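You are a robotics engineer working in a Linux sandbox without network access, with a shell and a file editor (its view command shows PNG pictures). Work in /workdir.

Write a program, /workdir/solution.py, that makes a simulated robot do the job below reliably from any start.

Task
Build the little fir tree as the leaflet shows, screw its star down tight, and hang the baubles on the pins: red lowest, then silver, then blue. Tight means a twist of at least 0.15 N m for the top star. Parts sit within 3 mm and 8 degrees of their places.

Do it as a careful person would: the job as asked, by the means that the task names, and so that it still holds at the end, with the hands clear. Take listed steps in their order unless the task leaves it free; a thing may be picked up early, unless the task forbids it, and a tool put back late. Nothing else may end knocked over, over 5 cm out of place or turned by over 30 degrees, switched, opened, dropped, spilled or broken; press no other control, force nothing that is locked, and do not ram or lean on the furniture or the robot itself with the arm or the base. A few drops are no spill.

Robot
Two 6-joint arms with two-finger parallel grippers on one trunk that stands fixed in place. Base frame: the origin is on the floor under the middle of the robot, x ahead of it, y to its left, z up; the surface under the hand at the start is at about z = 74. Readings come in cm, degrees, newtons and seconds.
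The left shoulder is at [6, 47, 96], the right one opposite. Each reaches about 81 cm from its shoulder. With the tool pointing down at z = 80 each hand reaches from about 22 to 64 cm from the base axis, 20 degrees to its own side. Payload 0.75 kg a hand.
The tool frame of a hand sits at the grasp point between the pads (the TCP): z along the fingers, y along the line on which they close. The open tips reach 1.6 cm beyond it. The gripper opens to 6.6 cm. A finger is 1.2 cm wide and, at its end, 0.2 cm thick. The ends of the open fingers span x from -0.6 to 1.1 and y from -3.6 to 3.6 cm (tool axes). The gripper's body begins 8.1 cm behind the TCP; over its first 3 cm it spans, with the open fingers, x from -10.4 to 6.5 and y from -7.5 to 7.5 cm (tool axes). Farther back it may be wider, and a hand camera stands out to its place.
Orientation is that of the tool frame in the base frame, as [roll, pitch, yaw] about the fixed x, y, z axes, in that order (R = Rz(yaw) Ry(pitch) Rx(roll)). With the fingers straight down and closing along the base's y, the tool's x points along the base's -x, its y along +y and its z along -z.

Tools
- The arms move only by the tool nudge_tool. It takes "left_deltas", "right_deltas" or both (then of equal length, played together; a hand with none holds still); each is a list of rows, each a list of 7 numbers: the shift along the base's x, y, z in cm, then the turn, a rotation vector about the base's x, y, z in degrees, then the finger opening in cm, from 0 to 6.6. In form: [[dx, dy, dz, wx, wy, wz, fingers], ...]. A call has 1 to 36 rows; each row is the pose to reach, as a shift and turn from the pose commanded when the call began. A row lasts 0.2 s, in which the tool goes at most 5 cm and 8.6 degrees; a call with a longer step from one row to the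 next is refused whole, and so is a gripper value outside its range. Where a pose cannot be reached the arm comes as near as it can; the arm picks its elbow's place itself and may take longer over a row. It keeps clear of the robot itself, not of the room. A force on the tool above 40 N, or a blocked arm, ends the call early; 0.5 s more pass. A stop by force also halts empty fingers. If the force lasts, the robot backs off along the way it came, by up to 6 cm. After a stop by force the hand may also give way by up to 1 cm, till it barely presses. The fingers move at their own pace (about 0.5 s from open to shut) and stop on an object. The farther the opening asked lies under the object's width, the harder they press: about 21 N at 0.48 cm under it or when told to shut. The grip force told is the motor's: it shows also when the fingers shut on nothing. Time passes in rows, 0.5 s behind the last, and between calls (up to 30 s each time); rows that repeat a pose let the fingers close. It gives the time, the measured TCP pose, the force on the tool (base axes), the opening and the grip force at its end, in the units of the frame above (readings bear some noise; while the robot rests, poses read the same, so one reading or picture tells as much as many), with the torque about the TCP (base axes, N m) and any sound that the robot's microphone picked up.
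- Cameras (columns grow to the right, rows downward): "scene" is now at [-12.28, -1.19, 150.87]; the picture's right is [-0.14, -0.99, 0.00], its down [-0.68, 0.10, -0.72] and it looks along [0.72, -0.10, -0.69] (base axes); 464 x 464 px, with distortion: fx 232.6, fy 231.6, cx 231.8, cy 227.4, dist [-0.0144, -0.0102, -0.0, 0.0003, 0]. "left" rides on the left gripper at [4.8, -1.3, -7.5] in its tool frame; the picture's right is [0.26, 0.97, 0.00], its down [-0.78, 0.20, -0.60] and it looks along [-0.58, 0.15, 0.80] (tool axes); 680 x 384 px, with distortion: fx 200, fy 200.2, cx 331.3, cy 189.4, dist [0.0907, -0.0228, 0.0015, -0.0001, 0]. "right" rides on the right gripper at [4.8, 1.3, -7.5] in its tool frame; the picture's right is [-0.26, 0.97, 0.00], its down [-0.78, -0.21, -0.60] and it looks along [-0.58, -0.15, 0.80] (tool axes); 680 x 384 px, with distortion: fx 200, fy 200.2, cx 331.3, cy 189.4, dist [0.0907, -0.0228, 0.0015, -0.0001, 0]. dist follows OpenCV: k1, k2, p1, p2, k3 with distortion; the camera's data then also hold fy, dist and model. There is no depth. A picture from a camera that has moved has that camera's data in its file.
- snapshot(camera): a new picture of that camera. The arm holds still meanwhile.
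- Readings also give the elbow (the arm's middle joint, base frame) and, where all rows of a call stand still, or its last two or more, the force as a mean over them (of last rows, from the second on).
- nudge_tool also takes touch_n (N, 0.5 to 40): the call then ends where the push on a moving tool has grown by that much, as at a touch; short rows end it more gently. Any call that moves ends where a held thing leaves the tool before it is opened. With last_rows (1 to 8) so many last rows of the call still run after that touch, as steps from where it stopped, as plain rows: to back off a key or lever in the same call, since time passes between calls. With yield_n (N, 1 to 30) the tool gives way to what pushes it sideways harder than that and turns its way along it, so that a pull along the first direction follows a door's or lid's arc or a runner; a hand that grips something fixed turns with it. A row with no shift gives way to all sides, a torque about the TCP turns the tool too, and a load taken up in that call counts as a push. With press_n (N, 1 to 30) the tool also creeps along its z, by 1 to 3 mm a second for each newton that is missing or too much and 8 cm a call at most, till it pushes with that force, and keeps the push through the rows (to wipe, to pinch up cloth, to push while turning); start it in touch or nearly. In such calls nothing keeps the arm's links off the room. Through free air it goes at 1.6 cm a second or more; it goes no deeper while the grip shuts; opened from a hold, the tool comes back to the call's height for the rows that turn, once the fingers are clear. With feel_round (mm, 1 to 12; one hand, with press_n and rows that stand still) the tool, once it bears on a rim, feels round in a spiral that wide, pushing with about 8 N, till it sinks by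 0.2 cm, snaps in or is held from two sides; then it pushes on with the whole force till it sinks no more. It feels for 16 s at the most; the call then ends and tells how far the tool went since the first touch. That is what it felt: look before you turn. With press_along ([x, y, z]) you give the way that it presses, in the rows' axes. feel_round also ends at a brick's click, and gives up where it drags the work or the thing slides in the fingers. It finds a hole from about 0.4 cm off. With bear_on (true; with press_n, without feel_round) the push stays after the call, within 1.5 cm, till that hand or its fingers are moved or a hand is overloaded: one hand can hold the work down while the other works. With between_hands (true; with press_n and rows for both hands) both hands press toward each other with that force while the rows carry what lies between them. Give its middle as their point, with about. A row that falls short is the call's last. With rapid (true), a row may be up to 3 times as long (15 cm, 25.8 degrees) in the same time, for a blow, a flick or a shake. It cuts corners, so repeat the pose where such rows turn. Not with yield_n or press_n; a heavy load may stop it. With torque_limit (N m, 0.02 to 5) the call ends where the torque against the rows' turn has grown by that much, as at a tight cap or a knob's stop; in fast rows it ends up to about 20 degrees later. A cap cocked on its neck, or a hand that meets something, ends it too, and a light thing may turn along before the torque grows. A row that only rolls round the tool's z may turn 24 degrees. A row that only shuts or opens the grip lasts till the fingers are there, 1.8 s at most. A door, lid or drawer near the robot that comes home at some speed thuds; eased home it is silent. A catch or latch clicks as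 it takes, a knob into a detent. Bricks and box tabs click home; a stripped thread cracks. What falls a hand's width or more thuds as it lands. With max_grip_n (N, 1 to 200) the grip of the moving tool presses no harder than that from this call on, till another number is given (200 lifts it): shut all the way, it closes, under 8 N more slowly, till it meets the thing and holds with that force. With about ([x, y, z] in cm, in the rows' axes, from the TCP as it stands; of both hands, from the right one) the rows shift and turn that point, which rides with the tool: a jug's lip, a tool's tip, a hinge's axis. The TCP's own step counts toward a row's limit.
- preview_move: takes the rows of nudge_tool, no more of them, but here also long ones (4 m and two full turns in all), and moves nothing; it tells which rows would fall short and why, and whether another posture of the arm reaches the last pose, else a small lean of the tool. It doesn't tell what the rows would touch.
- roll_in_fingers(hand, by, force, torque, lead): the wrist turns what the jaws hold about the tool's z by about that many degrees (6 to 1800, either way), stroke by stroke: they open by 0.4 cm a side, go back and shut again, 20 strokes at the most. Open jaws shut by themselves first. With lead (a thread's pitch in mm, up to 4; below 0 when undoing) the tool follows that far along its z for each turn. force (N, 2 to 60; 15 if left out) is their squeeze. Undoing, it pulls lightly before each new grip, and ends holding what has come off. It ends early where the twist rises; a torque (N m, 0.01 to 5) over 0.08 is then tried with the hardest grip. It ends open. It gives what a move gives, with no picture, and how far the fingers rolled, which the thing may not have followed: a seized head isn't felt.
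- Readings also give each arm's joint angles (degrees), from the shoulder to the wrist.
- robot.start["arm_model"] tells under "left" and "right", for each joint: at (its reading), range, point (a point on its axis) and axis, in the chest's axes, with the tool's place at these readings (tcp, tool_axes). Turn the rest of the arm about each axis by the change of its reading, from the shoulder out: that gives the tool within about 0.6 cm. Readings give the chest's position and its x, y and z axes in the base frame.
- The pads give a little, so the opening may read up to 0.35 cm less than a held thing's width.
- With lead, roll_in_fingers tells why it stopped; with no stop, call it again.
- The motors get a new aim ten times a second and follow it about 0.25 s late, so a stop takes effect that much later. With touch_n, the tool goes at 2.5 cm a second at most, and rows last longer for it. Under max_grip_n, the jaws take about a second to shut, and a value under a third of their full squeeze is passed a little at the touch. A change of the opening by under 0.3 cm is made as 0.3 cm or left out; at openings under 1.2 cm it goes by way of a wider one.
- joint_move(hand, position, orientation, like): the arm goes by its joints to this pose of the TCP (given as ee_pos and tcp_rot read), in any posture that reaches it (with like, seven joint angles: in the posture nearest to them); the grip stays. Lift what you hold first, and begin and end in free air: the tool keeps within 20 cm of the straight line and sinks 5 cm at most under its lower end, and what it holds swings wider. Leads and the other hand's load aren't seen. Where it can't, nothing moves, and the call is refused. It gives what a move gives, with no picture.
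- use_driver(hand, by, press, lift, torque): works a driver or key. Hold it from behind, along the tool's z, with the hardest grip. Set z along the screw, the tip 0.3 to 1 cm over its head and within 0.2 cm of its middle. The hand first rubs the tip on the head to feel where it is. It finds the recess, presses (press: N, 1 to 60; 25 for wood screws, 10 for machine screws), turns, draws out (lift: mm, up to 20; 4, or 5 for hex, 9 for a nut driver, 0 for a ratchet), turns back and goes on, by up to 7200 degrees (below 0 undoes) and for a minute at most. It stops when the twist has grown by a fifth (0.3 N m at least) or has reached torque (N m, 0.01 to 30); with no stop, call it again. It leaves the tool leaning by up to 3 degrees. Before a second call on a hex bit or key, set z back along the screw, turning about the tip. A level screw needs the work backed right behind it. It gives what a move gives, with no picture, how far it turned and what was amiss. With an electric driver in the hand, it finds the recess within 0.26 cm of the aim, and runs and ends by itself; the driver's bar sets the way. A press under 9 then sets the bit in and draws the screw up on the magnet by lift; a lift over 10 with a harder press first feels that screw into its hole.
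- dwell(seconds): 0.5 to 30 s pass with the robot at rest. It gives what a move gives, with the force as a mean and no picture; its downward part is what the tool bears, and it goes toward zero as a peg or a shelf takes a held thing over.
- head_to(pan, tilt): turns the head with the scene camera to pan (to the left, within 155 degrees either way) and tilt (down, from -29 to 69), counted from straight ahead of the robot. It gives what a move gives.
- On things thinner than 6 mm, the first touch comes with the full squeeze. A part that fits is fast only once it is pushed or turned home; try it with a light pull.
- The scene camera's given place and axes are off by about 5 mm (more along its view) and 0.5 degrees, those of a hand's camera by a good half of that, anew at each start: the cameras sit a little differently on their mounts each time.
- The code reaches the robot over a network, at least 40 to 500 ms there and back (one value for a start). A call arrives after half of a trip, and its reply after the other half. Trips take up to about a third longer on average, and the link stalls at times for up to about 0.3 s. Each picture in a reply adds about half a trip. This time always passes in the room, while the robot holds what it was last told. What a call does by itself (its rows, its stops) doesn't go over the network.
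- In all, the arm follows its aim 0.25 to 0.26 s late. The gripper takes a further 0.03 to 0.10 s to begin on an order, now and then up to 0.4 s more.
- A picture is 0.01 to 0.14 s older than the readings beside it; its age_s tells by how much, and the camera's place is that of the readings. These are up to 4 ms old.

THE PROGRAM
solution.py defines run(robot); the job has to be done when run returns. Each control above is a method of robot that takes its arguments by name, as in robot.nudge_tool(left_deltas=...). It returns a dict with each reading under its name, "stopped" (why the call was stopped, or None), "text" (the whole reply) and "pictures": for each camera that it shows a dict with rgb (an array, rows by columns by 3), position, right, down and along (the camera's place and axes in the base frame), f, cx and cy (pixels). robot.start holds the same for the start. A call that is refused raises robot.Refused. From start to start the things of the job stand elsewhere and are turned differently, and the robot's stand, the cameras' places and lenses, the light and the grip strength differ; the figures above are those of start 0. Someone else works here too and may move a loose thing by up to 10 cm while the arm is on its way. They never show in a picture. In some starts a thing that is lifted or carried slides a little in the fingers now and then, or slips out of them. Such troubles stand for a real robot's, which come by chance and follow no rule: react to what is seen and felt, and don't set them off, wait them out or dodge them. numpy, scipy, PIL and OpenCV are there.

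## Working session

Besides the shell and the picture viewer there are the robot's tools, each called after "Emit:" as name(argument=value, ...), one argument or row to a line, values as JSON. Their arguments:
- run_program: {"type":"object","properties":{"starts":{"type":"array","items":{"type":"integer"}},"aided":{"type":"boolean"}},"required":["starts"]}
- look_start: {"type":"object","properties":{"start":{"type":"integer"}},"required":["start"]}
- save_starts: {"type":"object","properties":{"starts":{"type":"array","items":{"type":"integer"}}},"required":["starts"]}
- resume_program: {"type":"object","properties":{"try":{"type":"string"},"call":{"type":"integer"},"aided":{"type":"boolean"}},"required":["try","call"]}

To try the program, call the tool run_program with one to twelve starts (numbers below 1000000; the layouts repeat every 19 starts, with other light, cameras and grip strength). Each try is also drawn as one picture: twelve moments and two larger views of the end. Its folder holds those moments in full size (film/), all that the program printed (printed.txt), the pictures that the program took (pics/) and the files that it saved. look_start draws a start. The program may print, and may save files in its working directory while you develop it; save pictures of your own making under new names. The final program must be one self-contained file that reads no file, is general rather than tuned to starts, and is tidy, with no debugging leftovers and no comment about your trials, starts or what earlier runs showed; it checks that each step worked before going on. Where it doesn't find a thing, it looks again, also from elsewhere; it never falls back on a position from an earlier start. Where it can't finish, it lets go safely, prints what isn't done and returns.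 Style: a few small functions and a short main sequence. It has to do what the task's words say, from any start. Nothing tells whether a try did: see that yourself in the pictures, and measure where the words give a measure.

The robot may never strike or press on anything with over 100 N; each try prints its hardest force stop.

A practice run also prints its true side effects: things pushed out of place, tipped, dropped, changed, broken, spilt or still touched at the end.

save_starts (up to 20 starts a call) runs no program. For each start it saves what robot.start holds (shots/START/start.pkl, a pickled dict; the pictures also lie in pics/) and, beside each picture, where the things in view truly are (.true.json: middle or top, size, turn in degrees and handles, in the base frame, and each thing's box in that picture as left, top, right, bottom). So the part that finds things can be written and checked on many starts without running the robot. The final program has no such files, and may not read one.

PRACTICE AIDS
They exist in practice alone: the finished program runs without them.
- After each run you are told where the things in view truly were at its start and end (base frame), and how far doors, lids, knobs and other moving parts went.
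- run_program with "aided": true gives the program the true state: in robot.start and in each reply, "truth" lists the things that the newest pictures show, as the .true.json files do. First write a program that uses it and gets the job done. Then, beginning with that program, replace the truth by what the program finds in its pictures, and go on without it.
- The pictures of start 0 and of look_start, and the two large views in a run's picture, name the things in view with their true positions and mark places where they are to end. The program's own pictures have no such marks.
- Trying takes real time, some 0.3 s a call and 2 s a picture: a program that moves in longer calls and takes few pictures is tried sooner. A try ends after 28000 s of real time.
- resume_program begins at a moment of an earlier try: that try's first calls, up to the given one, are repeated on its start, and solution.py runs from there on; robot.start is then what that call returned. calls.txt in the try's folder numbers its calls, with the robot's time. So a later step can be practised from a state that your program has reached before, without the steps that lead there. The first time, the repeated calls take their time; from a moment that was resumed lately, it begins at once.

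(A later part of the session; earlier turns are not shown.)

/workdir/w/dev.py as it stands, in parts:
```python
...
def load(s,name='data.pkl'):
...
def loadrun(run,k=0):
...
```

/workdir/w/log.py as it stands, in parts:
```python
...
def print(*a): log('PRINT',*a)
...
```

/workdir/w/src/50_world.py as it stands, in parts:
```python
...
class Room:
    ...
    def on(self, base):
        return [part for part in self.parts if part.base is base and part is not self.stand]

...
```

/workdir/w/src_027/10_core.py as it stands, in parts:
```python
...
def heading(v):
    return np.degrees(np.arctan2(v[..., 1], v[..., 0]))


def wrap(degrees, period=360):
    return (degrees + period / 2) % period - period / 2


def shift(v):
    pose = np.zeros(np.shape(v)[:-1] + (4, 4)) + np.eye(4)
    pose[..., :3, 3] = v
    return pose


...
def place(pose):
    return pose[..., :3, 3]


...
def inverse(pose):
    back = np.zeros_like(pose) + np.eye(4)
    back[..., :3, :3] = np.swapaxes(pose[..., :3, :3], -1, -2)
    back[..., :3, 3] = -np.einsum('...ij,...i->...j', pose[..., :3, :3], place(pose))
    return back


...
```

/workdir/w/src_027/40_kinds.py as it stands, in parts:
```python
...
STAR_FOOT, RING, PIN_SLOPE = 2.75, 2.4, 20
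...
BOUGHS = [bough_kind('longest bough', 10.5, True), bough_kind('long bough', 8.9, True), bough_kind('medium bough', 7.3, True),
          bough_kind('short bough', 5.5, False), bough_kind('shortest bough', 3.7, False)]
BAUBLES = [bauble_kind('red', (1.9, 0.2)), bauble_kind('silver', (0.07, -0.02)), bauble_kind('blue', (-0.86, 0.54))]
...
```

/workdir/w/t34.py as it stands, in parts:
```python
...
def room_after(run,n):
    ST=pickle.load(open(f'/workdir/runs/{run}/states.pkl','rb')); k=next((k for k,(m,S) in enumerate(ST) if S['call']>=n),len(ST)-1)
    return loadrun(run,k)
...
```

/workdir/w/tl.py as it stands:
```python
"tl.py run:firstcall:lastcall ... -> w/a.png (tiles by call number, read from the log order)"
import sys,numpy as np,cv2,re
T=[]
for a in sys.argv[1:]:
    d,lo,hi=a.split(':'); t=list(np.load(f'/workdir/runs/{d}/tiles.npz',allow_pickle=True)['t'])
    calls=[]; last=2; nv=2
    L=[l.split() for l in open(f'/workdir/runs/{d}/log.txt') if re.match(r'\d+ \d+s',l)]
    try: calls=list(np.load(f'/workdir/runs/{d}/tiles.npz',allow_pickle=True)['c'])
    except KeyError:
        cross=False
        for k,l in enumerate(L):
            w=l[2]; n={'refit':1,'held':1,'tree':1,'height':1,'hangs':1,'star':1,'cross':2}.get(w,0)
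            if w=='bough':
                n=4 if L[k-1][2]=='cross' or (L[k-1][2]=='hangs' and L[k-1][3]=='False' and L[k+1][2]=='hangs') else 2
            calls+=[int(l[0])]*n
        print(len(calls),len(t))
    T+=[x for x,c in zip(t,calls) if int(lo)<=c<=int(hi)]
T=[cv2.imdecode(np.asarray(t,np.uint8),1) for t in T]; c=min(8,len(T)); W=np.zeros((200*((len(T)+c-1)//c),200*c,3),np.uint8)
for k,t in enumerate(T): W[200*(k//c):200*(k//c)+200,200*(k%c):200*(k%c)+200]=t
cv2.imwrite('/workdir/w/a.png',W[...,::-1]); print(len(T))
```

```bash
cd /workdir; cat w/log.py | head -150; cat w/dev.py | head -80; cat w/x5.py
```

```text
import time,traceback,pickle
warnings.simplefilter('ignore')
np.set_printoptions(precision=2, suppress=True, linewidth=200)
class LOG: f=None; n=0; t=0; calls=0; room=None; truth=None; tiles=[]; tc=[]; sheets=0
def log(*a):
    if not LOG.f: LOG.f=open('log.txt','w')
    builtins.print(f'{LOG.calls} {LOG.t:.0f}s',*a,file=LOG.f,flush=True)
def _virtual(v,centre,half,n=200):
    z=unit(centre-v.eye); x=unit(v.pose[:3,0]-z*(v.pose[:3,0]@z)); y=np.cross(z,x); d=length(centre-v.eye)
    g=(np.arange(n)+.5)/n*2*half-half; P=centre+g[None,:,None]*x+g[:,None,None]*y
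    uv=v.project(P).astype(np.float32); im=cv2.remap(v.rgb,uv[...,0],uv[...,1],cv2.INTER_CUBIC)
    def pr(p):
        q=p-v.eye; s=d/(q@z); return (np.stack([q@x*s,q@y*s],-1)+half)/(2*half)*n-.5
    return im,pr
def tile(v,items,centre,half,label):
    im,pr=_virtual(v,centre,half)
    for shape,pose in items:
        p,_,_,w=outline(shape,pose,v.eye)
        for u in pr(p[w>0]):
            if np.all(abs(u)<5000): cv2.circle(im,(int(round(u[0]*8)),int(round(u[1]*8))),6,(255,0,255),-1,cv2.LINE_AA,3)
    cv2.putText(im,f'{LOG.calls} {label}',(2,12),0,.4,(255,255,0)); LOG.tiles.append(im); LOG.tc.append(LOG.calls)
def dump():
    if LOG.tiles: np.savez_compressed('tiles.npz',c=LOG.tc,t=np.array([cv2.imencode('.jpg',t)[1] for t in LOG.tiles],object))
def state():
    room=LOG.room; idx=lambda b: None if b is None else 'stand' if b is room.stand else b.side
    return dict(call=LOG.calls,start=getattr(LOG,'start',None) or {k:room.robot.start[k] if k!='pictures' else {c:{a:b for a,b in p.items() if a!='rgb'} for c,p in room.robot.start[k].items()} for k in ('arm_model','chest position','pictures')},parts=[(p.kind.name,idx(p.base),p.seat) for p in room.parts],front=room.front,steps=[h.hull.points for h in room.steps],solids=[h.hull.points for h in room.solids],
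      arms=[{k:getattr(a,k) for k in ('gains','offsets','mount','given_mount','level','aim','goal','exact','opening')} for a in room.arms])
STATES=[]
def mark(name): STATES.append((name,state())); log('MARK',name,'cpu %.0f'%time.process_time()); dump(); pickle.dump(STATES,open('states.pkl','wb'))
def restore(robot,S):
    class R: start=dict(robot.start,**S['start'])
    R.start['pictures']={c:dict(p) for c,p in S['start']['pictures'].items()}
    room=Room(R); room.robot=robot; room.front=S['front']; room.steps=[Hull(p) for p in S['steps']]; room.solids=[Hull(p) for p in S['solids']]
    for a,d in zip(room.arms,S['arms']): a.robot=robot; a.__dict__.update(d)
    room.parts=[Part(KINDS[n],T) for n,b,T in S['parts']]; room.stand=[p for p in room.parts if p.kind is STAND][0]
    for p,(n,b,T) in zip(room.parts,S['parts']): p.base={None:None,'stand':room.stand,'left':room.arms[0],'right':room.arms[1]}[b]
    room.stacked=sorted((p for p in room.on(room.stand) if p.kind in STACK),key=lambda p:p.seat[2,3])
    for p in room.parts: p.lay=p.pose
    room.spot=place(room.stand.pose)
    LOG.room=room; LOG.calls=S['call']; LOG.start=S['start']; return room
KINDS={k.name:k for k in KIT+[STAND]}
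class Spy:
    def __init__(s,r): s.r=r; s.start=r.start; s.Refused=r.Refused
    def __getattr__(s,k):
        def f(**kw):
            r=getattr(s.r,k)(**kw); LOG.calls+=1; LOG.t=r.get('time',LOG.t); LOG.last=r
            t=r.get('truth')
            if t: LOG.truth=t.get('things',[]) if isinstance(t,dict) else t
            txt=[l for l in r['text'].split('\n') if any(w in l.lower() for w in ('sound','heard','thud','click','crack','short'))]
            if r['stopped'] or txt: log('  !!',k,r['stopped'],txt)
            return r
        return f
def spy(name,before=None,after=None):
    f=globals()[name]
    def g(*a,**k):
        b=before(*a,**k) if before else None
        r=f(*a,**k)
        if after: after(r,b,*a,**k)
        return r
    globals()[name]=g
def _refit(r,b,part,views):
    log('refit',part.kind.name,r,'%.2f'%merit(part.kind,part.pose,views),place(part.pose),difference(part.pose,b)); tile(views[-1],[(part.kind.shape,part.pose)],place(part.pose),3+part.kind.reach*.8,'fit')
spy('refit',lambda part,views:part.pose,_refit)
def _held(r,b,part,views):
    log('held',part.kind.name,len(views),'%.2f'%merit(part.kind,part.seat,views),difference(part.seat,b)); tile(views[-1],[(part.kind.shape,part.seat)],place(part.seat),3+part.kind.reach*.3,'held')
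spy('refit_held',lambda part,views:part.seat,_held)
def _tree(r,b,room,views):
    log('tree',r,LOG.score,place(room.stand.pose),'%.1f'%heading(room.stand.pose[:3,0]),difference(room.stand.pose,b)[[0,1,2,5]]); tile(views[-1],[(tree_kind(room).shape,room.stand.pose)],place(room.stand.pose)+15.5*Z,6,'tree')
spy('refit_tree',lambda room,views:room.stand.pose,_tree)
def _pm(r,b,room,arm,part,target): log('plan',part.kind.name,arm.side,'cost %.2f'%r[1],'pitch %.0f'%(90-angle((part.pose@r[0])[:3,2],-Z)))
spy('plan_move',None,_pm)
def lag(arm): return place(arm.pose) - place(arm.pose_at(arm.goal))
spy('close_on',None,lambda r,b,arm,part,grip:log('closed',part.kind.name,arm.side,arm.width,lag(arm)))
spy('plan_way',None,lambda r,b,room,arm,part,target:log('way cost %.2f'%r[1]))
spy('spot_pot',None,lambda r,b,room:log('pot',r))
spy('sink',lambda *a:LOG.calls,lambda r,b,part,pose,enough:(LOG.calls-b>1 or not r) and log('  WIGGLES',LOG.calls-b-1,r,pose[2,3]-TABLE-part.kind.rise,lag(part.base)))
def _h(r,b,room,target,views): part=target.part; log('height',r and round(r,2),'%.2f'%part.kind.shown(part.pose,views),difference(part.seat,target.seat)); tile(views[-1],[(part.kind.shape,part.pose)],place(part.pose),3,'seat')
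spy('height_on_post',None,_h)
def _b(r,b,room,target,views): log('bough',r,'%.2f'%LOG.score,difference(target.bough.pose,b)); [tile(v,[(target.bough.kind.shape,target.bough.pose)],place(target.root),3,'pin') for v in views]
spy('refit_pin',lambda room,target,views:target.bough.pose,_b)
def _g(r,b,room,target,views): part=target.part; log('hangs',r,'%.2f'%LOG.score,(inverse(target.root)@part.pose@shift(RING*Z))[:3,3]); tile(views[-1],[(part.kind.shape,part.pose)],place(part.pose)+Z,3.5,'hangs')
spy('hangs',None,_g)
spy('add_found',lambda room,*a:len(room.parts),lambda r,b,room,*a:log('found',len(room.parts),[(p.kind.name,place(p.pose).round(1).tolist()) for p in room.parts[b:]] if b>1 else ''))
spy('check_ring',None,lambda r,b,*a:log('ring',r))
spy('hand_over',lambda *a:log('handover'))
def _s(r,b,room,star): log('star height',r[2] and round(r[2],2),'%.2f'%LOG.score,place(star.seat)); tile(r[1][-1],[(STAR.shape,star.pose)],place(star.pose)-Z,3.5,'star')
spy('look_at_star',None,_s)
def _cc(r,b,room,part,views):
    log('cross',r[0].eye-views[0].eye,'%.2f'%part.kind.shown(part.pose,r))
    for v in r: tile(v,[(part.kind.shape,part.pose)],place(part.pose)+part.pose[:3,2]*(part.kind in BAUBLES),3.5,'cross')
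spy('cross_check',None,_cc)
spy('let_go',lambda part,target,base:log('let go',part.kind.name,part.base.side,'lag',lag(part.base),'f',part.base.force,place(inverse(target.root)@part.pose@shift(RING*Z)) if hasattr(target,'root') else ''))
spy('screw',lambda *a:LOG.calls,lambda r,b,arm,star:log('screwed',LOG.calls-b,'tq',arm.torque,difference(arm.pose,arm.pose_at(arm.goal))))
spy('turn_tree',lambda room,top,d:heading(room.stand.pose[:3,0]),lambda r,b,room,top,d:d>10 and log('turned by %.0f asked %.0f'%((b-heading(room.stand.pose[:3,0]))%360,d)))
def _att(r,b,room,step,*a,**k):
    LOG.room=room; LOG.steps=getattr(LOG,'steps',0)+1
    if step is not stand_back: mark(f'{LOG.steps}{"" if r else " FAILED"} {step.__name__} {a[0].kind.name if a else ""}'.strip())
spy('attempt',lambda room,*a,**k:setattr(LOG,'room',room),_att)
def print(*a): log('PRINT',*a)
import builtins
def guarded(f):
    def run(robot):
        try: f(Spy(robot))
        except Exception: log(traceback.format_exc()); builtins.print(traceback.format_exc()[-400:])
        dump()
    return run
import pickle,time,glob,sys,os
for f in sorted(glob.glob('/workdir/w/src/*.py')): exec(compile(open(f).read(),f,'exec'))
np.set_printoptions(precision=2, suppress=True, linewidth=200)
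warnings.simplefilter('ignore')
class Fake: pass
def load(s,name='data.pkl'):
    f=sorted(glob.glob(f'/workdir/runs/*_start{s}/{name}'))[-1]; D=pickle.load(open(f,'rb'))
    rb=Fake(); rb.start=D.get('start') or pickle.load(open(f'/workdir/shots/{s}/start.pkl','rb'))
    arms=[Arm(rb,'left'),Arm(rb,'right')]
    arms[0].partner,arms[1].partner=arms[::-1]
    for a,(o,m) in zip(arms,D['cal']): a.offsets,a.mount=o,m
    views=[]
    for e in D['log']:
        a=arms[e['arm']=='right']; a.width=e['width']; a.partner.joints,a.partner.width=e['other'],e['ow']; v=View(e['pic'],a); v.tag=e['tag']; v.e=e; views.append(v)
    return D,arms,views
def sheet(ims,cols,out='/workdir/w/a.png'):
    h=max(i.shape[0] for i in ims); w=max(i.shape[1] for i in ims); W=np.zeros((h*((len(ims)+cols-1)//cols),w*cols,3),np.uint8)
    for k,i in enumerate(ims): W[h*(k//cols):h*(k//cols)+i.shape[0],w*(k%cols):w*(k%cols)+i.shape[1]]=i
    cv2.imwrite(out,W[...,::-1])
def virtual(v,centre,half,n=240,up=Z):
    "picture re-aimed at centre, upright, spanning +-half cm; returns image and projector"
    z=unit(centre-v.eye); x=unit(np.cross(z,up)); y=np.cross(z,x); d=length(centre-v.eye)
    g=(np.arange(n)+.5)/n*2*half-half; P=centre+g[None,:,None]*x+g[:,None,None]*y
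    uv=v.project(P).astype(np.float32); im=cv2.remap(v.rgb,uv[...,0],uv[...,1],cv2.INTER_CUBIC)
    def pr(p):
        q=p-v.eye; s=d/(q@z); return (np.stack([q@x*s,q@y*s],-1)+half)/(2*half)*n-.5
    return im,pr
def dots(im,uv,c=(255,0,255),r=1):
    for u in np.reshape(uv,(-1,2)): 
        if np.all(abs(u)<5000): cv2.circle(im,(int(round(u[0]*8)),int(round(u[1]*8))),int(r*8),c,-1,cv2.LINE_AA,3)

def show(shape,pose,v,half=3,n=264,label=None):
    im,pr=virtual(v,place(pose),half,n); p,_,_,w=outline(shape,pose,v.eye); dots(im,pr(p[w>0]),r=.9)
    if label: cv2.putText(im,label,(2,12),0,.42,(255,255,0))
    return im
def near(views,c,n=4,far=40):
    return sorted([v for v in views if v.sees(c) and length(v.eye-c)<far],key=lambda v:length(v.eye-c))[:n]
import json
KINDS={k.name:k for k in KIT+[STAND]}
class LOG: pass
def loadrun(run,k=0):
    "room at mark k (name or index) of a run"
    ST=pickle.load(open(os.path.join('/workdir/runs',run,'states.pkl'),'rb')); S=ST[k][1] if isinstance(k,int) else dict(ST)[k]
    rb=Fake(); rb.start=dict(pickle.load(open('/workdir/shots/0/start.pkl','rb')),**S['start'])
    room=Room(rb); room.front=S['front']; room.steps=[Hull(p) for p in S['steps']]; room.solids=[Hull(p) for p in S['solids']]
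    for a,d in zip(room.arms,S['arms']): a.__dict__.update(d); a.joints=a.goal
    room.parts=[Part(KINDS[n],T) for n,b,T in S['parts']]; room.stand=room.parts[0]
    for p,(n,b,T) in zip(room.parts,S['parts']): p.base={None:None,'stand':room.stand,'left':room.arms[0],'right':room.arms[1]}[b]
    room.stacked=sorted((p for p in room.on(room.stand) if p.kind in STACK),key=lambda p:p.seat[2,3])
    room.run=run; room.call=S['call']; return room
def pics(room,first=1,last=10**6,width=OPEN):
    "hand views of the run (partner at rest)"
    V=[]
    N=[int(l.split()[0]) for l in open(f'/workdir/runs/{room.run}/calls.txt') if 'snapshot' in l]
    F=sorted((f for f in glob.glob(f'/workdir/runs/{room.run}/pics/*.json') if 'true' not in f),key=lambda f:int(os.path.basename(f).split('_')[0]))
    for n,f in zip(N[::-1],F[::-1]):
        c=os.path.basename(f)[:-5].split('_')[1]
        if c=='scene' or not first<=int(n)<=last: continue
        p=json.load(open(f)); p['rgb']=cv2.imread(f[:-4]+'png')[...,::-1].copy(); a=room.arms[c=='right']; a.width=width; j=a.partner.joints; a.partner.joints=a.partner.solve(a.partner.rest); v=View(p,a); a.partner.joints=j; v.n=int(n); V.insert(0,v)
    return V
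@guarded
def run(robot):
    room=restore(robot,dict(pickle.load(open('/workdir/runs/019_start22/states.pkl','rb')))['done9']); LOG.calls=423
    room.stand.put(room.stand.pose@spin(2,-3))
    for p in room.on(room.stand):
        if p.kind is BOUGHS[4]: p.seat=p.seat@spin(2,3)
    for p in room.parts: p.lay=p.pose
    steps=job(room)[12:]
    while steps and attempt(room,*steps[0][1:],tries=4): steps.pop(0)
    stand_back(room)
```

```bash
cd /workdir; cat w/src/70_moves.py
```

```text
# ------------------------------------------------------------------ moving

def free_path(room, arm, pose):
    """A short joint path to the pose that keeps the hand and its load clear of everything, and the room it has to spare."""
    q, obstacles, options = arm.solve(pose), room.obstacles(arm), []
    lifts = np.outer([0, 5, 10, 16, 24], [0, -1, 0, 0, 0.5, 0])
    swerves = RANDOM.normal(size=(300, 6)) * np.outer(np.linspace(0.3, 1.6, 300), [12, 12, 15, 25, 20, 25])
    for detour in np.r_[lifts, swerves]:
        path = np.r_[[arm.goal], arm.joint_path(q, detour, count=5)]
        poses = arm.pose_at(path)
        gaps = room.gap(arm, poses, max(arm.width, arm.opening), obstacles, loaded=True)
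        gone = np.r_[0, np.cumsum(length(np.diff(place(poses), axis=0)))]
        needed = np.minimum(WIDE, np.minimum(gaps[0] + 0.2 * gone, gaps[-1] + 0.2 * (gone[-1] - gone)) - 0.2)
        slack = np.minimum(path - arm.LOW, arm.HIGH - path).min(-1)
        options.append((min((gaps - needed).min(), slack.min() - min(slack[0] - 0.5, -3)), path))
        if options[-1][0] >= 0:
            break
    return max(options, key=lambda option: option[0])


def travel(room, arm, pose):
    """Takes the hand through free air, by way of its rest if need be."""
    if not arm.exact:
        arm.jump(arm.pose)
    spare, path = free_path(room, arm, pose)
    if spare < -0.6 and pose is not arm.rest:
        park(room, arm)
        spare, path = free_path(room, arm, pose)
    if spare < -1:
        LOG.stuck = getattr(LOG, 'stuck', []) + [(copy.deepcopy(state()), arm.side, pose, spare, arm.width, arm.partner.joints)]; pickle.dump(LOG.stuck, open('stuck.pkl', 'wb'))
        raise Trouble(f'no free way for the {arm.side} arm')
    arm.follow(np.r_[path[1:], path[-1:]])


def park(room, *arms):
    for arm in arms:
        if length(place(arm.pose) - place(arm.rest)) > 2:
            travel(room, arm, arm.rest)


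@contextlib.contextmanager
def way_back(arm, pose):
    """Takes the hand straight back to this pose if there is trouble."""
    try:
        yield
    except Trouble:
        arm.line(pose, step=0.8)
        raise


# ----------------------------------------------------------------- looking

SWEEP = [(57, 33, 88, 40, 110), (55, 26, 88, 85, 120), (25, 21, 88, 45, 120), (36, 20, 89, 30, 115), (37, 42, 88, 35, 120),
         (25, 49, 94, -5, 70), (30, 22, 91, -35, 90), (54, 23, 89, -70, 95), (57, 26, 88, -100, 110), (59, 25, 90, -130, 120),
         (41, 20, 90, -145, 70), (57, 46, 88, -105, 100), (46, 49, 90, -95, 85), (28, 39, 87, -90, 120)]


def glances(room, arm, point, count=2, distance=13.0, rise=55.0):
    """New views of the point from different sides. They also tell how the hand's load sits."""
    views, held = [], []
    for _ in range(count):
        travel(room, arm, plan_look(room, arm, point, distance, rise, views))
        view = arm.look()
        views.append(view.without(carry_balls(arm.pose, room.load(arm))))
        held.append(view.within(arm.pose))
    for part in room.on(arm):
        refit_held(part, held)
    return views


def refit(part, views):
    """Corrects the pose of a loose part; tells whether the views show it about there."""
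    pose = fit(part.kind.shape, part.pose, views, (0.5, 0.5, 0.5, 20, 20, 20), reach=0.4)
    score = merit(part.kind, pose, views)
    if score < SURE:
        score, pose = max((score + 0.05, pose), identify(part.kind, place(part.pose), views), key=lambda guess: guess[0])
    if score > LIKELY:
        part.put(pose, part.base)
    return score > LIKELY


def refit_held(part, views):
    """Corrects how the part sits in the hand, from views that are counted from that hand."""
    by_plate = part.kind is STAR and part.base.width < 2
    if by_plate and len(views) < 3:     # the hand's own camera sees it only edge-on
        return
    roll = 1.5 if by_plate or part.kind in STACK else 15
    kind = replace(BEAD, marks=None) if part.kind is BEAD else part.kind
    part.seat = search(kind, part.seat, views, (0.6, 0.04, 0.6, roll, 15, roll))
    if part.kind in STACK and kind.shown(part.seat, views) < 0.28:
        part.seat = search(kind, part.seat, views, (0.6, 0.04, 0.6, roll, 50, roll))


def cross_check(room, part, views):
    """Corrects how the part sits in the hand with the other hand's views; returns these, made to agree with the holder."""
    holder, anchor = part.base, shift(part.kind.grip.anchor * Z)
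    if part.kind not in BAUBLES:
        seen = search(part.kind, part.pose, views, (0.4, 0.4, 0.4, 12, 12, 12))
        views = [view.within(shift(place(seen @ anchor) - place(part.pose @ anchor))) for view in views]
    both = [holder.look(), *views]
    refit_held(part, [view.within(holder.pose) for view in both])
    if part.kind in BAUBLES:
        pins = [[*ball_[:3], 0.35] for bough in room.stacked for ball_ in bough.balls if ball_[3] < 0.3]
        part.seat = find_ring(part.kind, part.seat, [view.without(np.array(pins)).within(holder.pose) for view in both])
    return views


def second_opinion(room, part, point, rise):
    """The free hand's views of the held part at its work; none if it can't get there."""
    helper, views = part.base.partner, []
    with contextlib.suppress(Trouble):
        views = cross_check(room, part, glances(room, helper, point, rise=rise))
    park(room, helper)
    return views


def tree_kind(room):
    """The tree as it now looks: its bare post, its two topmost parts, and the ends of the boughs below these."""
    covered = max([POT] + [part.seat[2, 3] + part.kind.rise for part in room.on(room.stand)])
    shapes, greens = [STAND.shape[STAND.shape[:, 2] > covered]] + [STAND.blob] * (len(room.stacked) < 4), []
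    for part in room.stacked:
        shape, reach = part.kind.shape, part.kind.reach
        ends = (np.abs(shape[:, 0]) > reach - 3.5) & (shape[:, 2] > -0.3) & (reach > 0)
        shapes.append(posed(shape if part in room.stacked[-2:] else shape[ends], part.seat))
        if reach:
            greens.append(marks(carry(part.seat, grid(reach * np.array([-0.7, -0.55, -0.4, 0.4, 0.55, 0.7]), [-0.9, 0.9], [0.4])), GREEN))
    return replace(STAND, shape=np.concatenate(shapes), marks=np.concatenate(greens) if greens else None)


def refit_tree(room, views):
    """Corrects the stand's pose; tells whether the views show it within a few centimetres of there."""
    tree, start = tree_kind(room), upright([*place(room.stand.pose)[:2], TABLE], heading(room.stand.pose[:3, 0]))
    shape, spread = tree.shape, (0.4, 0.4, 0.2, 0.1, 0.1, 1.0 if tree.marks is None else 4.0)
    wide, close = grid(*2 * [np.linspace(-4.2, 4.2, 29)], [0]), grid(*2 * [np.linspace(-0.8, 0.8, 9)], np.linspace(-0.4, 0.4, 5))
    guesses = [start, best_of(shape, shift(wide) @ start, views, 2)]
    if tree.marks is not None:
        turned = (shift(wide)[:, None] @ start @ spin(2, np.arange(-90, 90, 7.5))).reshape(-1, 4, 4)
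        greenness = np.concatenate([staining(tree.marks, piece, views) for piece in np.array_split(turned, 10)])
        guesses.append(settle(tree, turned[np.argsort(-greenness)[:1200]], views, spread))
    poses = np.array([fit(shape, best_of(shape, shift(close) @ guess, views, 1), views, spread, reach=0.25) for guess in guesses])
    scores = tree.shown(poses, views) - 0.02 * length(place(poses) - place(start))
    pose = poses[scores.argmax()]
    if tree.marks is None:
        found = max(scores.max(), evidence(shape[length(shape[:, :2]) < 1.7], pose, views)[0]) > 0.23
    else:
        found = scores.max() > 0.35 and evidence(shape, pose, views)[0] > 0.18
    LOG.score = scores
    if found:
        room.stand.put(upright(place(pose), heading(pose[:3, 0])))
    return found


def spot_pot(room):
    """Where the head's camera sees the stand's pot."""
    view = View(room.robot.snapshot(camera='scene')['pictures']['scene'])
    xs = np.arange(18, 70, 0.4)
    points = grid(xs, np.arange(-36, 36, 0.4), [TABLE + POT - 1])
    red = np.nan_to_num(STAND.likeness(tints_at(points, [view], within=200))).reshape(len(xs), -1)
    radii = length(grid(*[0.4 * np.arange(-22, 23)] * 2)).reshape(45, 45)
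    score = cv2.filter2D(red, -1, (radii < 6) - 0.5 * ((radii > 7) & (radii < 9)), borderType=cv2.BORDER_CONSTANT)
    return points[score.argmax()] * [1, 1, 0] + TABLE * Z


def find_tree(room, arm):
    """Finds the stand and its turn wherever it now is."""
    park(room, *room.arms)
    stand = room.stand
    stand.put(upright(spot_pot(room), heading(stand.pose[:3, 0])))
    views = glances(room, arm, place(stand.pose) + (16 if len(room.stacked) > 3 else 12) * Z, 3, 17.0, 40.0)
    if len(room.stacked) < 2:
        refit_tree(room, views)
        shifts = shift(grid(*2 * [np.linspace(-0.2, 0.2, 5)], [0]))
        stand.put(best_of(tree_kind(room).shape, shifts[:, None] @ stand.pose @ spin(2, np.arange(-45, 45)), views, 0))
    if not refit_tree(room, views):
        raise Trouble('the stand is not to be seen')
    return views


def look_at_tree(room, arm, height=POST - 1.5, distance=13.0, rise=35.0):
    """Measures the tree's place with the arm that is to work on it; returns the views."""
    views = glances(room, arm, place(room.stand.pose) + height * Z, 2, distance, rise)
    return views if refit_tree(room, views) else find_tree(room, arm)


def add_found(room, floor, views, least):
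    """Looks in the views for all parts that are not known."""
    missing = list(KIT)
    for part in room.parts[1:]:
        missing.remove(part.kind)
    taken = [*room.obstacles(), *room.mistaken]
    room.parts += [Part(*found) for found in census(missing, floor, views, taken, least)]


def sweep(room, stray=0.0):
    """Views of the whole table, each arm on its own side, from about `stray` off the usual places."""
    views = []
    for arm in room.arms:
        park(room, arm.partner)
        for x, y, z, towards, pitch in SWEEP:
            start = [x, y * arm.sign, z] + stray * RANDOM.uniform([-1, -1, 0], 1)
            poses = shift(start + np.outer(range(12), [-0.5, 1.5 * arm.sign, 0.3])) @ pointing(towards * arm.sign, pitch)
            free = (room.gap(arm, poses, OPEN, room.obstacles(arm)) > WIDE) & (arm.slack(poses) > -3)
            if free.any():
                travel(room, arm, poses[free.argmax()])
                views.append(arm.look())
    return views


def nearer_arm(room, point):
    return room.arms[int(point[1] < place(room.stand.pose)[1] + 3)]


def search_round(room, part):
    """Looks for a part that is not where it should be, round the spot below that place."""
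    point = room.floor(place(part.pose)[None])[0]
    room.parts.remove(part)
    arm = nearer_arm(room, point)
    with contextlib.suppress(Trouble):
        park(room, arm.partner)
        add_found(room, room.floor_near(point, 18), glances(room, arm, point, 5, 21.0, 60.0), LIKELY)


def inspect(room, part):
    """Looks closely at a loose part and its neighbours, and searches round it if it is gone. Returns the arm and its views."""
    point = place(part.pose)
    arm = nearer_arm(room, point)
    park(room, arm.partner)
    views = glances(room, arm, point, distance=13.0 + 0.4 * part.kind.reach)
    if not refit(part, views):
        search_round(room, part)
        room.mistaken.append([*point, 1.5])
        raise Trouble(f'the {part.kind.name} is not where it was')
    for other in room.on(None):
        if other is not part and length(place(other.pose) - point) < 6:
            refit(other, views)
    return arm, views


# ---------------------------------------------------------------- handling

def close_on(arm, part, grip):
    arm.grip(0)
    if abs(arm.width - grip.width + 0.1) > 0.4:
        arm.grip(grip.opening)
        raise Trouble(f'the {arm.side} hand missed the {part.kind.name}')


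def take(room, arm, part, grip, grasp, views):
    """Closes the fingers on the part, after a last look from just before it."""
    grasp = grasp @ shift(grip.dip * Z)
    hover, arm.opening = part.pose @ grasp @ shift(-HOVER * Z), grip.opening
    travel(room, arm, hover)
    views = [*views, arm.look()]
    pose = search(part.kind, part.pose, views, (0.3, 0.3, 0.3, 1.5, 1.5, 1.5))
    if part.kind.shown(pose, views[-1:]) < 0.17:
        raise Trouble(f'the {part.kind.name} is not where it was')
    with way_back(arm, hover):
        arm.line(*backed(pose @ grasp, 1.5, 0), step=0.9)
        close_on(arm, part, grip)
    part.base, part.seat = arm, inverse(grasp)


def feel(arm, part):
    """Looks how the part sits in the hand; tells whether that is as before."""
    before = part.seat
    refit_held(part, [arm.look().within(arm.pose)])
    change = difference(part.seat, before)
    return length(change[:3]) < 0.3 and length(change[3:]) < 6


def pick(room, arm, part, grip, grasp, views):
    try:
        take(room, arm, part, grip, grasp, views)
    except Trouble:
        search_round(room, part)
        raise
    arm.line(shift(5 * Z) @ arm.pose_at(arm.goal), step=1.2)
    feel(arm, part)


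def approach(room, part, target):
    """Brings the held part to the start of its way to the target; returns that way."""
    arm, way = part.base, plan_way(room, part.base, part, target)[0]
    travel(room, arm, shift(unit(place(way[0]) - place(way[1]))) @ way[0] @ inverse(part.seat))
    return way


def present(room, part, target):
    """Approaches the target until the part is seen to sit still in the hand; returns the way there."""
    for _ in range(3):
        way = approach(room, part, target)
        if feel(part.base, part):
            break
    part.base.line(way[0] @ inverse(part.seat), step=0.4)
    return way


def let_go(part, target, base):
    """Opens the fingers and backs off."""
    arm = part.base
    target.part, target.arm, target.grasp = part, arm, inverse(part.seat)
    arm.grip(target.grip.opening)
    part.put(part.pose, base)
    arm.line(*backed(arm.pose_at(arm.goal), 2.5, target.retreat), step=1.2)


def lay_down(room, part):
    target = OnTable(room, part)
    part.base.line(present(room, part, target)[-1] @ inverse(part.seat), step=1.0)
    let_go(part, target, None)


def put_aside(room, part):
    """Moves a loose part to a free spot; tells whether there was room."""
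    arm, views = inspect(room, part)
    target = OnTable(room, part)
    grasp = cost_of(plan_move, room, arm, part, target)[0]
    if grasp is not None:
        pick(room, arm, part, target.grip, grasp, views)
        lay_down(room, part)
    return grasp is not None


def hand_over(room, part, target):
    """Passes the part to the other hand; tells whether there was a way to."""
    giver, taker, first = part.base, part.base.partner, inverse(part.seat)
    park(room, taker)
    try:
        meeting = plan_meeting(room, part, giver, first, plan_second_grasp(room, taker, part, first, target))
    except Trouble:
        return False
    travel(room, giver, meeting @ first)
    views = glances(room, taker, place(part.pose @ shift((part.kind in BAUBLES) * RING * Z)), rise=20.0)
    cross_check(room, part, views)
    take(room, taker, part, target.grip, plan_second_grasp(room, taker, part, inverse(part.seat), target, here=True), views)
    giver.grip(part.kind.grip.opening)
    giver.line(*backed(giver.pose_at(giver.goal), 2, HOVER), step=1.2)
    feel(taker, part)
    return True


def cost_of(plan, *arguments):
    """The result and the cost of a plan; the cost is infinite if there is none."""
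    try:
        return plan(*arguments)
    except Trouble:
        return None, np.inf


def pick_for(room, part, target):
    """Picks a loose part up, if possible with a grasp that suits its target; tells whether there was room."""
    arm, views = inspect(room, part)
    grasp, cost = cost_of(plan_move, room, arm, part, target)
    grip = target.grip
    if cost > 1.8:
        with contextlib.suppress(Trouble):
            grasp, grip = plan_handover(room, arm, part, target), part.kind.grip
    if grasp is not None:
        pick(room, arm, part, grip, grasp, views)
    return grasp is not None


def loose_parts(room, kind):
    """The loose parts of this kind; if none is known, the whole table is searched."""
    parts = [part for part in room.nearest(place(room.stand.pose)) if part.kind is kind]
    if not parts:
        views = sweep(room, stray=4.0)
        room.parts = [part for part in room.parts if part.base or part.kind not in look_alikes(kind)]
        add_found(room, room.floor_near(0 * X, 99), views, POSSIBLE)
        if kind not in [part.kind for part in room.on(None)]:
            room.mistaken = []
        raise Trouble(f'no {kind.name} was in sight')
    return parts


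def fetch(room, target):
    """Gets a part for the target into a hand that can take it there."""
    part = room.held()
    if part and part.kind is not target.kind:
        lay_down(room, part)
    if not room.held():
        parts = loose_parts(room, target.kind)
        part = next((part for part in parts if pick_for(room, part, target)), None)
        if not part:
            any(put_aside(room, other) for other in room.nearest(place(parts[0].pose))[:3])
            raise Trouble(f'there was no room to pick the {target.kind.name} up')
    suits = abs(part.base.width - target.grip.width) < 0.6
    cost = cost_of(plan_way, room, part.base, part, target)[1] if suits else np.inf
    if cost > 1.8 and not hand_over(room, part, target) and cost == np.inf:
        raise Trouble(f'the {part.kind.name} sits badly in the hand')
    park(room, part.base.partner)
    return part
```

```bash
cd /workdir/w; export OMP_NUM_THREADS=1 OPENBLAS_NUM_THREADS=1; cat > t40.py <<'EOF'
from dev import *
for run in sys.argv[1:]:
    ST=pickle.load(open(f'/workdir/runs/{run}/states.pkl','rb'))
    print(run)
    for k in (-7,-1):
        room=loadrun(run,len(ST)+k); out=[]
        for p in room.on(room.stand):
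            if p.kind in BAUBLES:
                b=[q for q in room.parts if q.kind is BOUGHS[BAUBLES.index(p.kind)]][0]
                T=inverse(b.pose)@p.pose; r=(T@shift(RING*Z))[:3,3]
                out.append('%s%s x%.2f yaw%.0f'%(p.kind.name[0],place(p.pose)[:2].round().astype(int),abs(T[0,3])-b.kind.reach,wrap(heading(T[:3,0]),180)))
        print('  ',ST[k][0][:12],' | '.join(sorted(out)))
EOF
python t40.py 028_start62 028_start53 028_start66 028_start58 028_start59; python tl.py 028_start62:733:742 028_start62:774:782 028_start62:911:947
```

```text
028_start62
   19 decorate  b[30 12] x0.60 yaw-29 | b[39  0] x0.06 yaw0 | r[28 15] x0.83 yaw41 | r[41 -3] x0.22 yaw2 | s[27  0] x0.49 yaw-1 | s[42 11] x0.20 yaw-7
   25 decorate  b[30 12] x0.58 yaw-28 | b[39  0] x0.11 yaw-2 | r[28 14] x0.48 yaw21 | r[41 -3] x0.09 yaw-1 | s[27  0] x0.44 yaw-11 | s[42 11] x0.11 yaw4
028_start53
   19 decorate  b[35 12] x0.24 yaw-4 | b[40 -2] x0.27 yaw1 | r[33 15] x0.42 yaw16 | r[42 -5] x0.16 yaw1 | s[29  1] x0.35 yaw-3 | s[46  9] x0.03 yaw12
   25 decorate  b[34 12] x0.13 yaw-3 | b[41 -2] x0.33 yaw-10 | r[33 15] x0.12 yaw-2 | r[42 -4] x0.11 yaw0 | s[29  2] x0.14 yaw0 | s[46  9] x0.14 yaw1
028_start66
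   19 decorate  b[32 11] x0.21 yaw-1 | b[39 -2] x0.29 yaw-10 | r[30 14] x0.10 yaw1 | r[41 -5] x0.24 yaw-3 | s[27  0] x0.14 yaw-3 | s[43  9] x0.05 yaw6
   25 decorate  b[32 11] x0.17 yaw2 | b[39 -2] x0.29 yaw-10 | r[30 14] x0.12 yaw3 | r[40 -5] x0.12 yaw-0 | s[28  0] x0.11 yaw2 | s[44  9] x0.14 yaw4
028_start58
   19 decorate  b[33 13] x0.19 yaw-1 | b[40  0] x0.17 yaw0 | r[32 16] x0.17 yaw-2 | r[42 -3] x0.52 yaw-1 | s[28  3] x0.21 yaw-0 | s[45 11] x0.23 yaw1
   25 decorate  b[33 13] x0.13 yaw2 | b[40  0] x0.12 yaw0 | r[32 16] x0.12 yaw1 | r[41 -3] x0.08 yaw-4 | s[28  3] x0.18 yaw1 | s[45 11] x0.15 yaw5
028_start59
   19 decorate  b[33 12] x0.20 yaw2 | b[41 -1] x0.11 yaw-1 | r[32 15] x0.18 yaw-4 | r[42 -3] x0.08 yaw-1 | s[29  1] x0.18 yaw-4 | s[45 10] x0.32 yaw-17
   25 decorate  b[33 12] x0.09 yaw-0 | b[41 -1] x0.12 yaw2 | r[32 15] x0.10 yaw3 | r[42 -3] x0.09 yaw1 | s[29  1] x0.13 yaw-0 | s[45 10] x0.11 yaw-2
45
```

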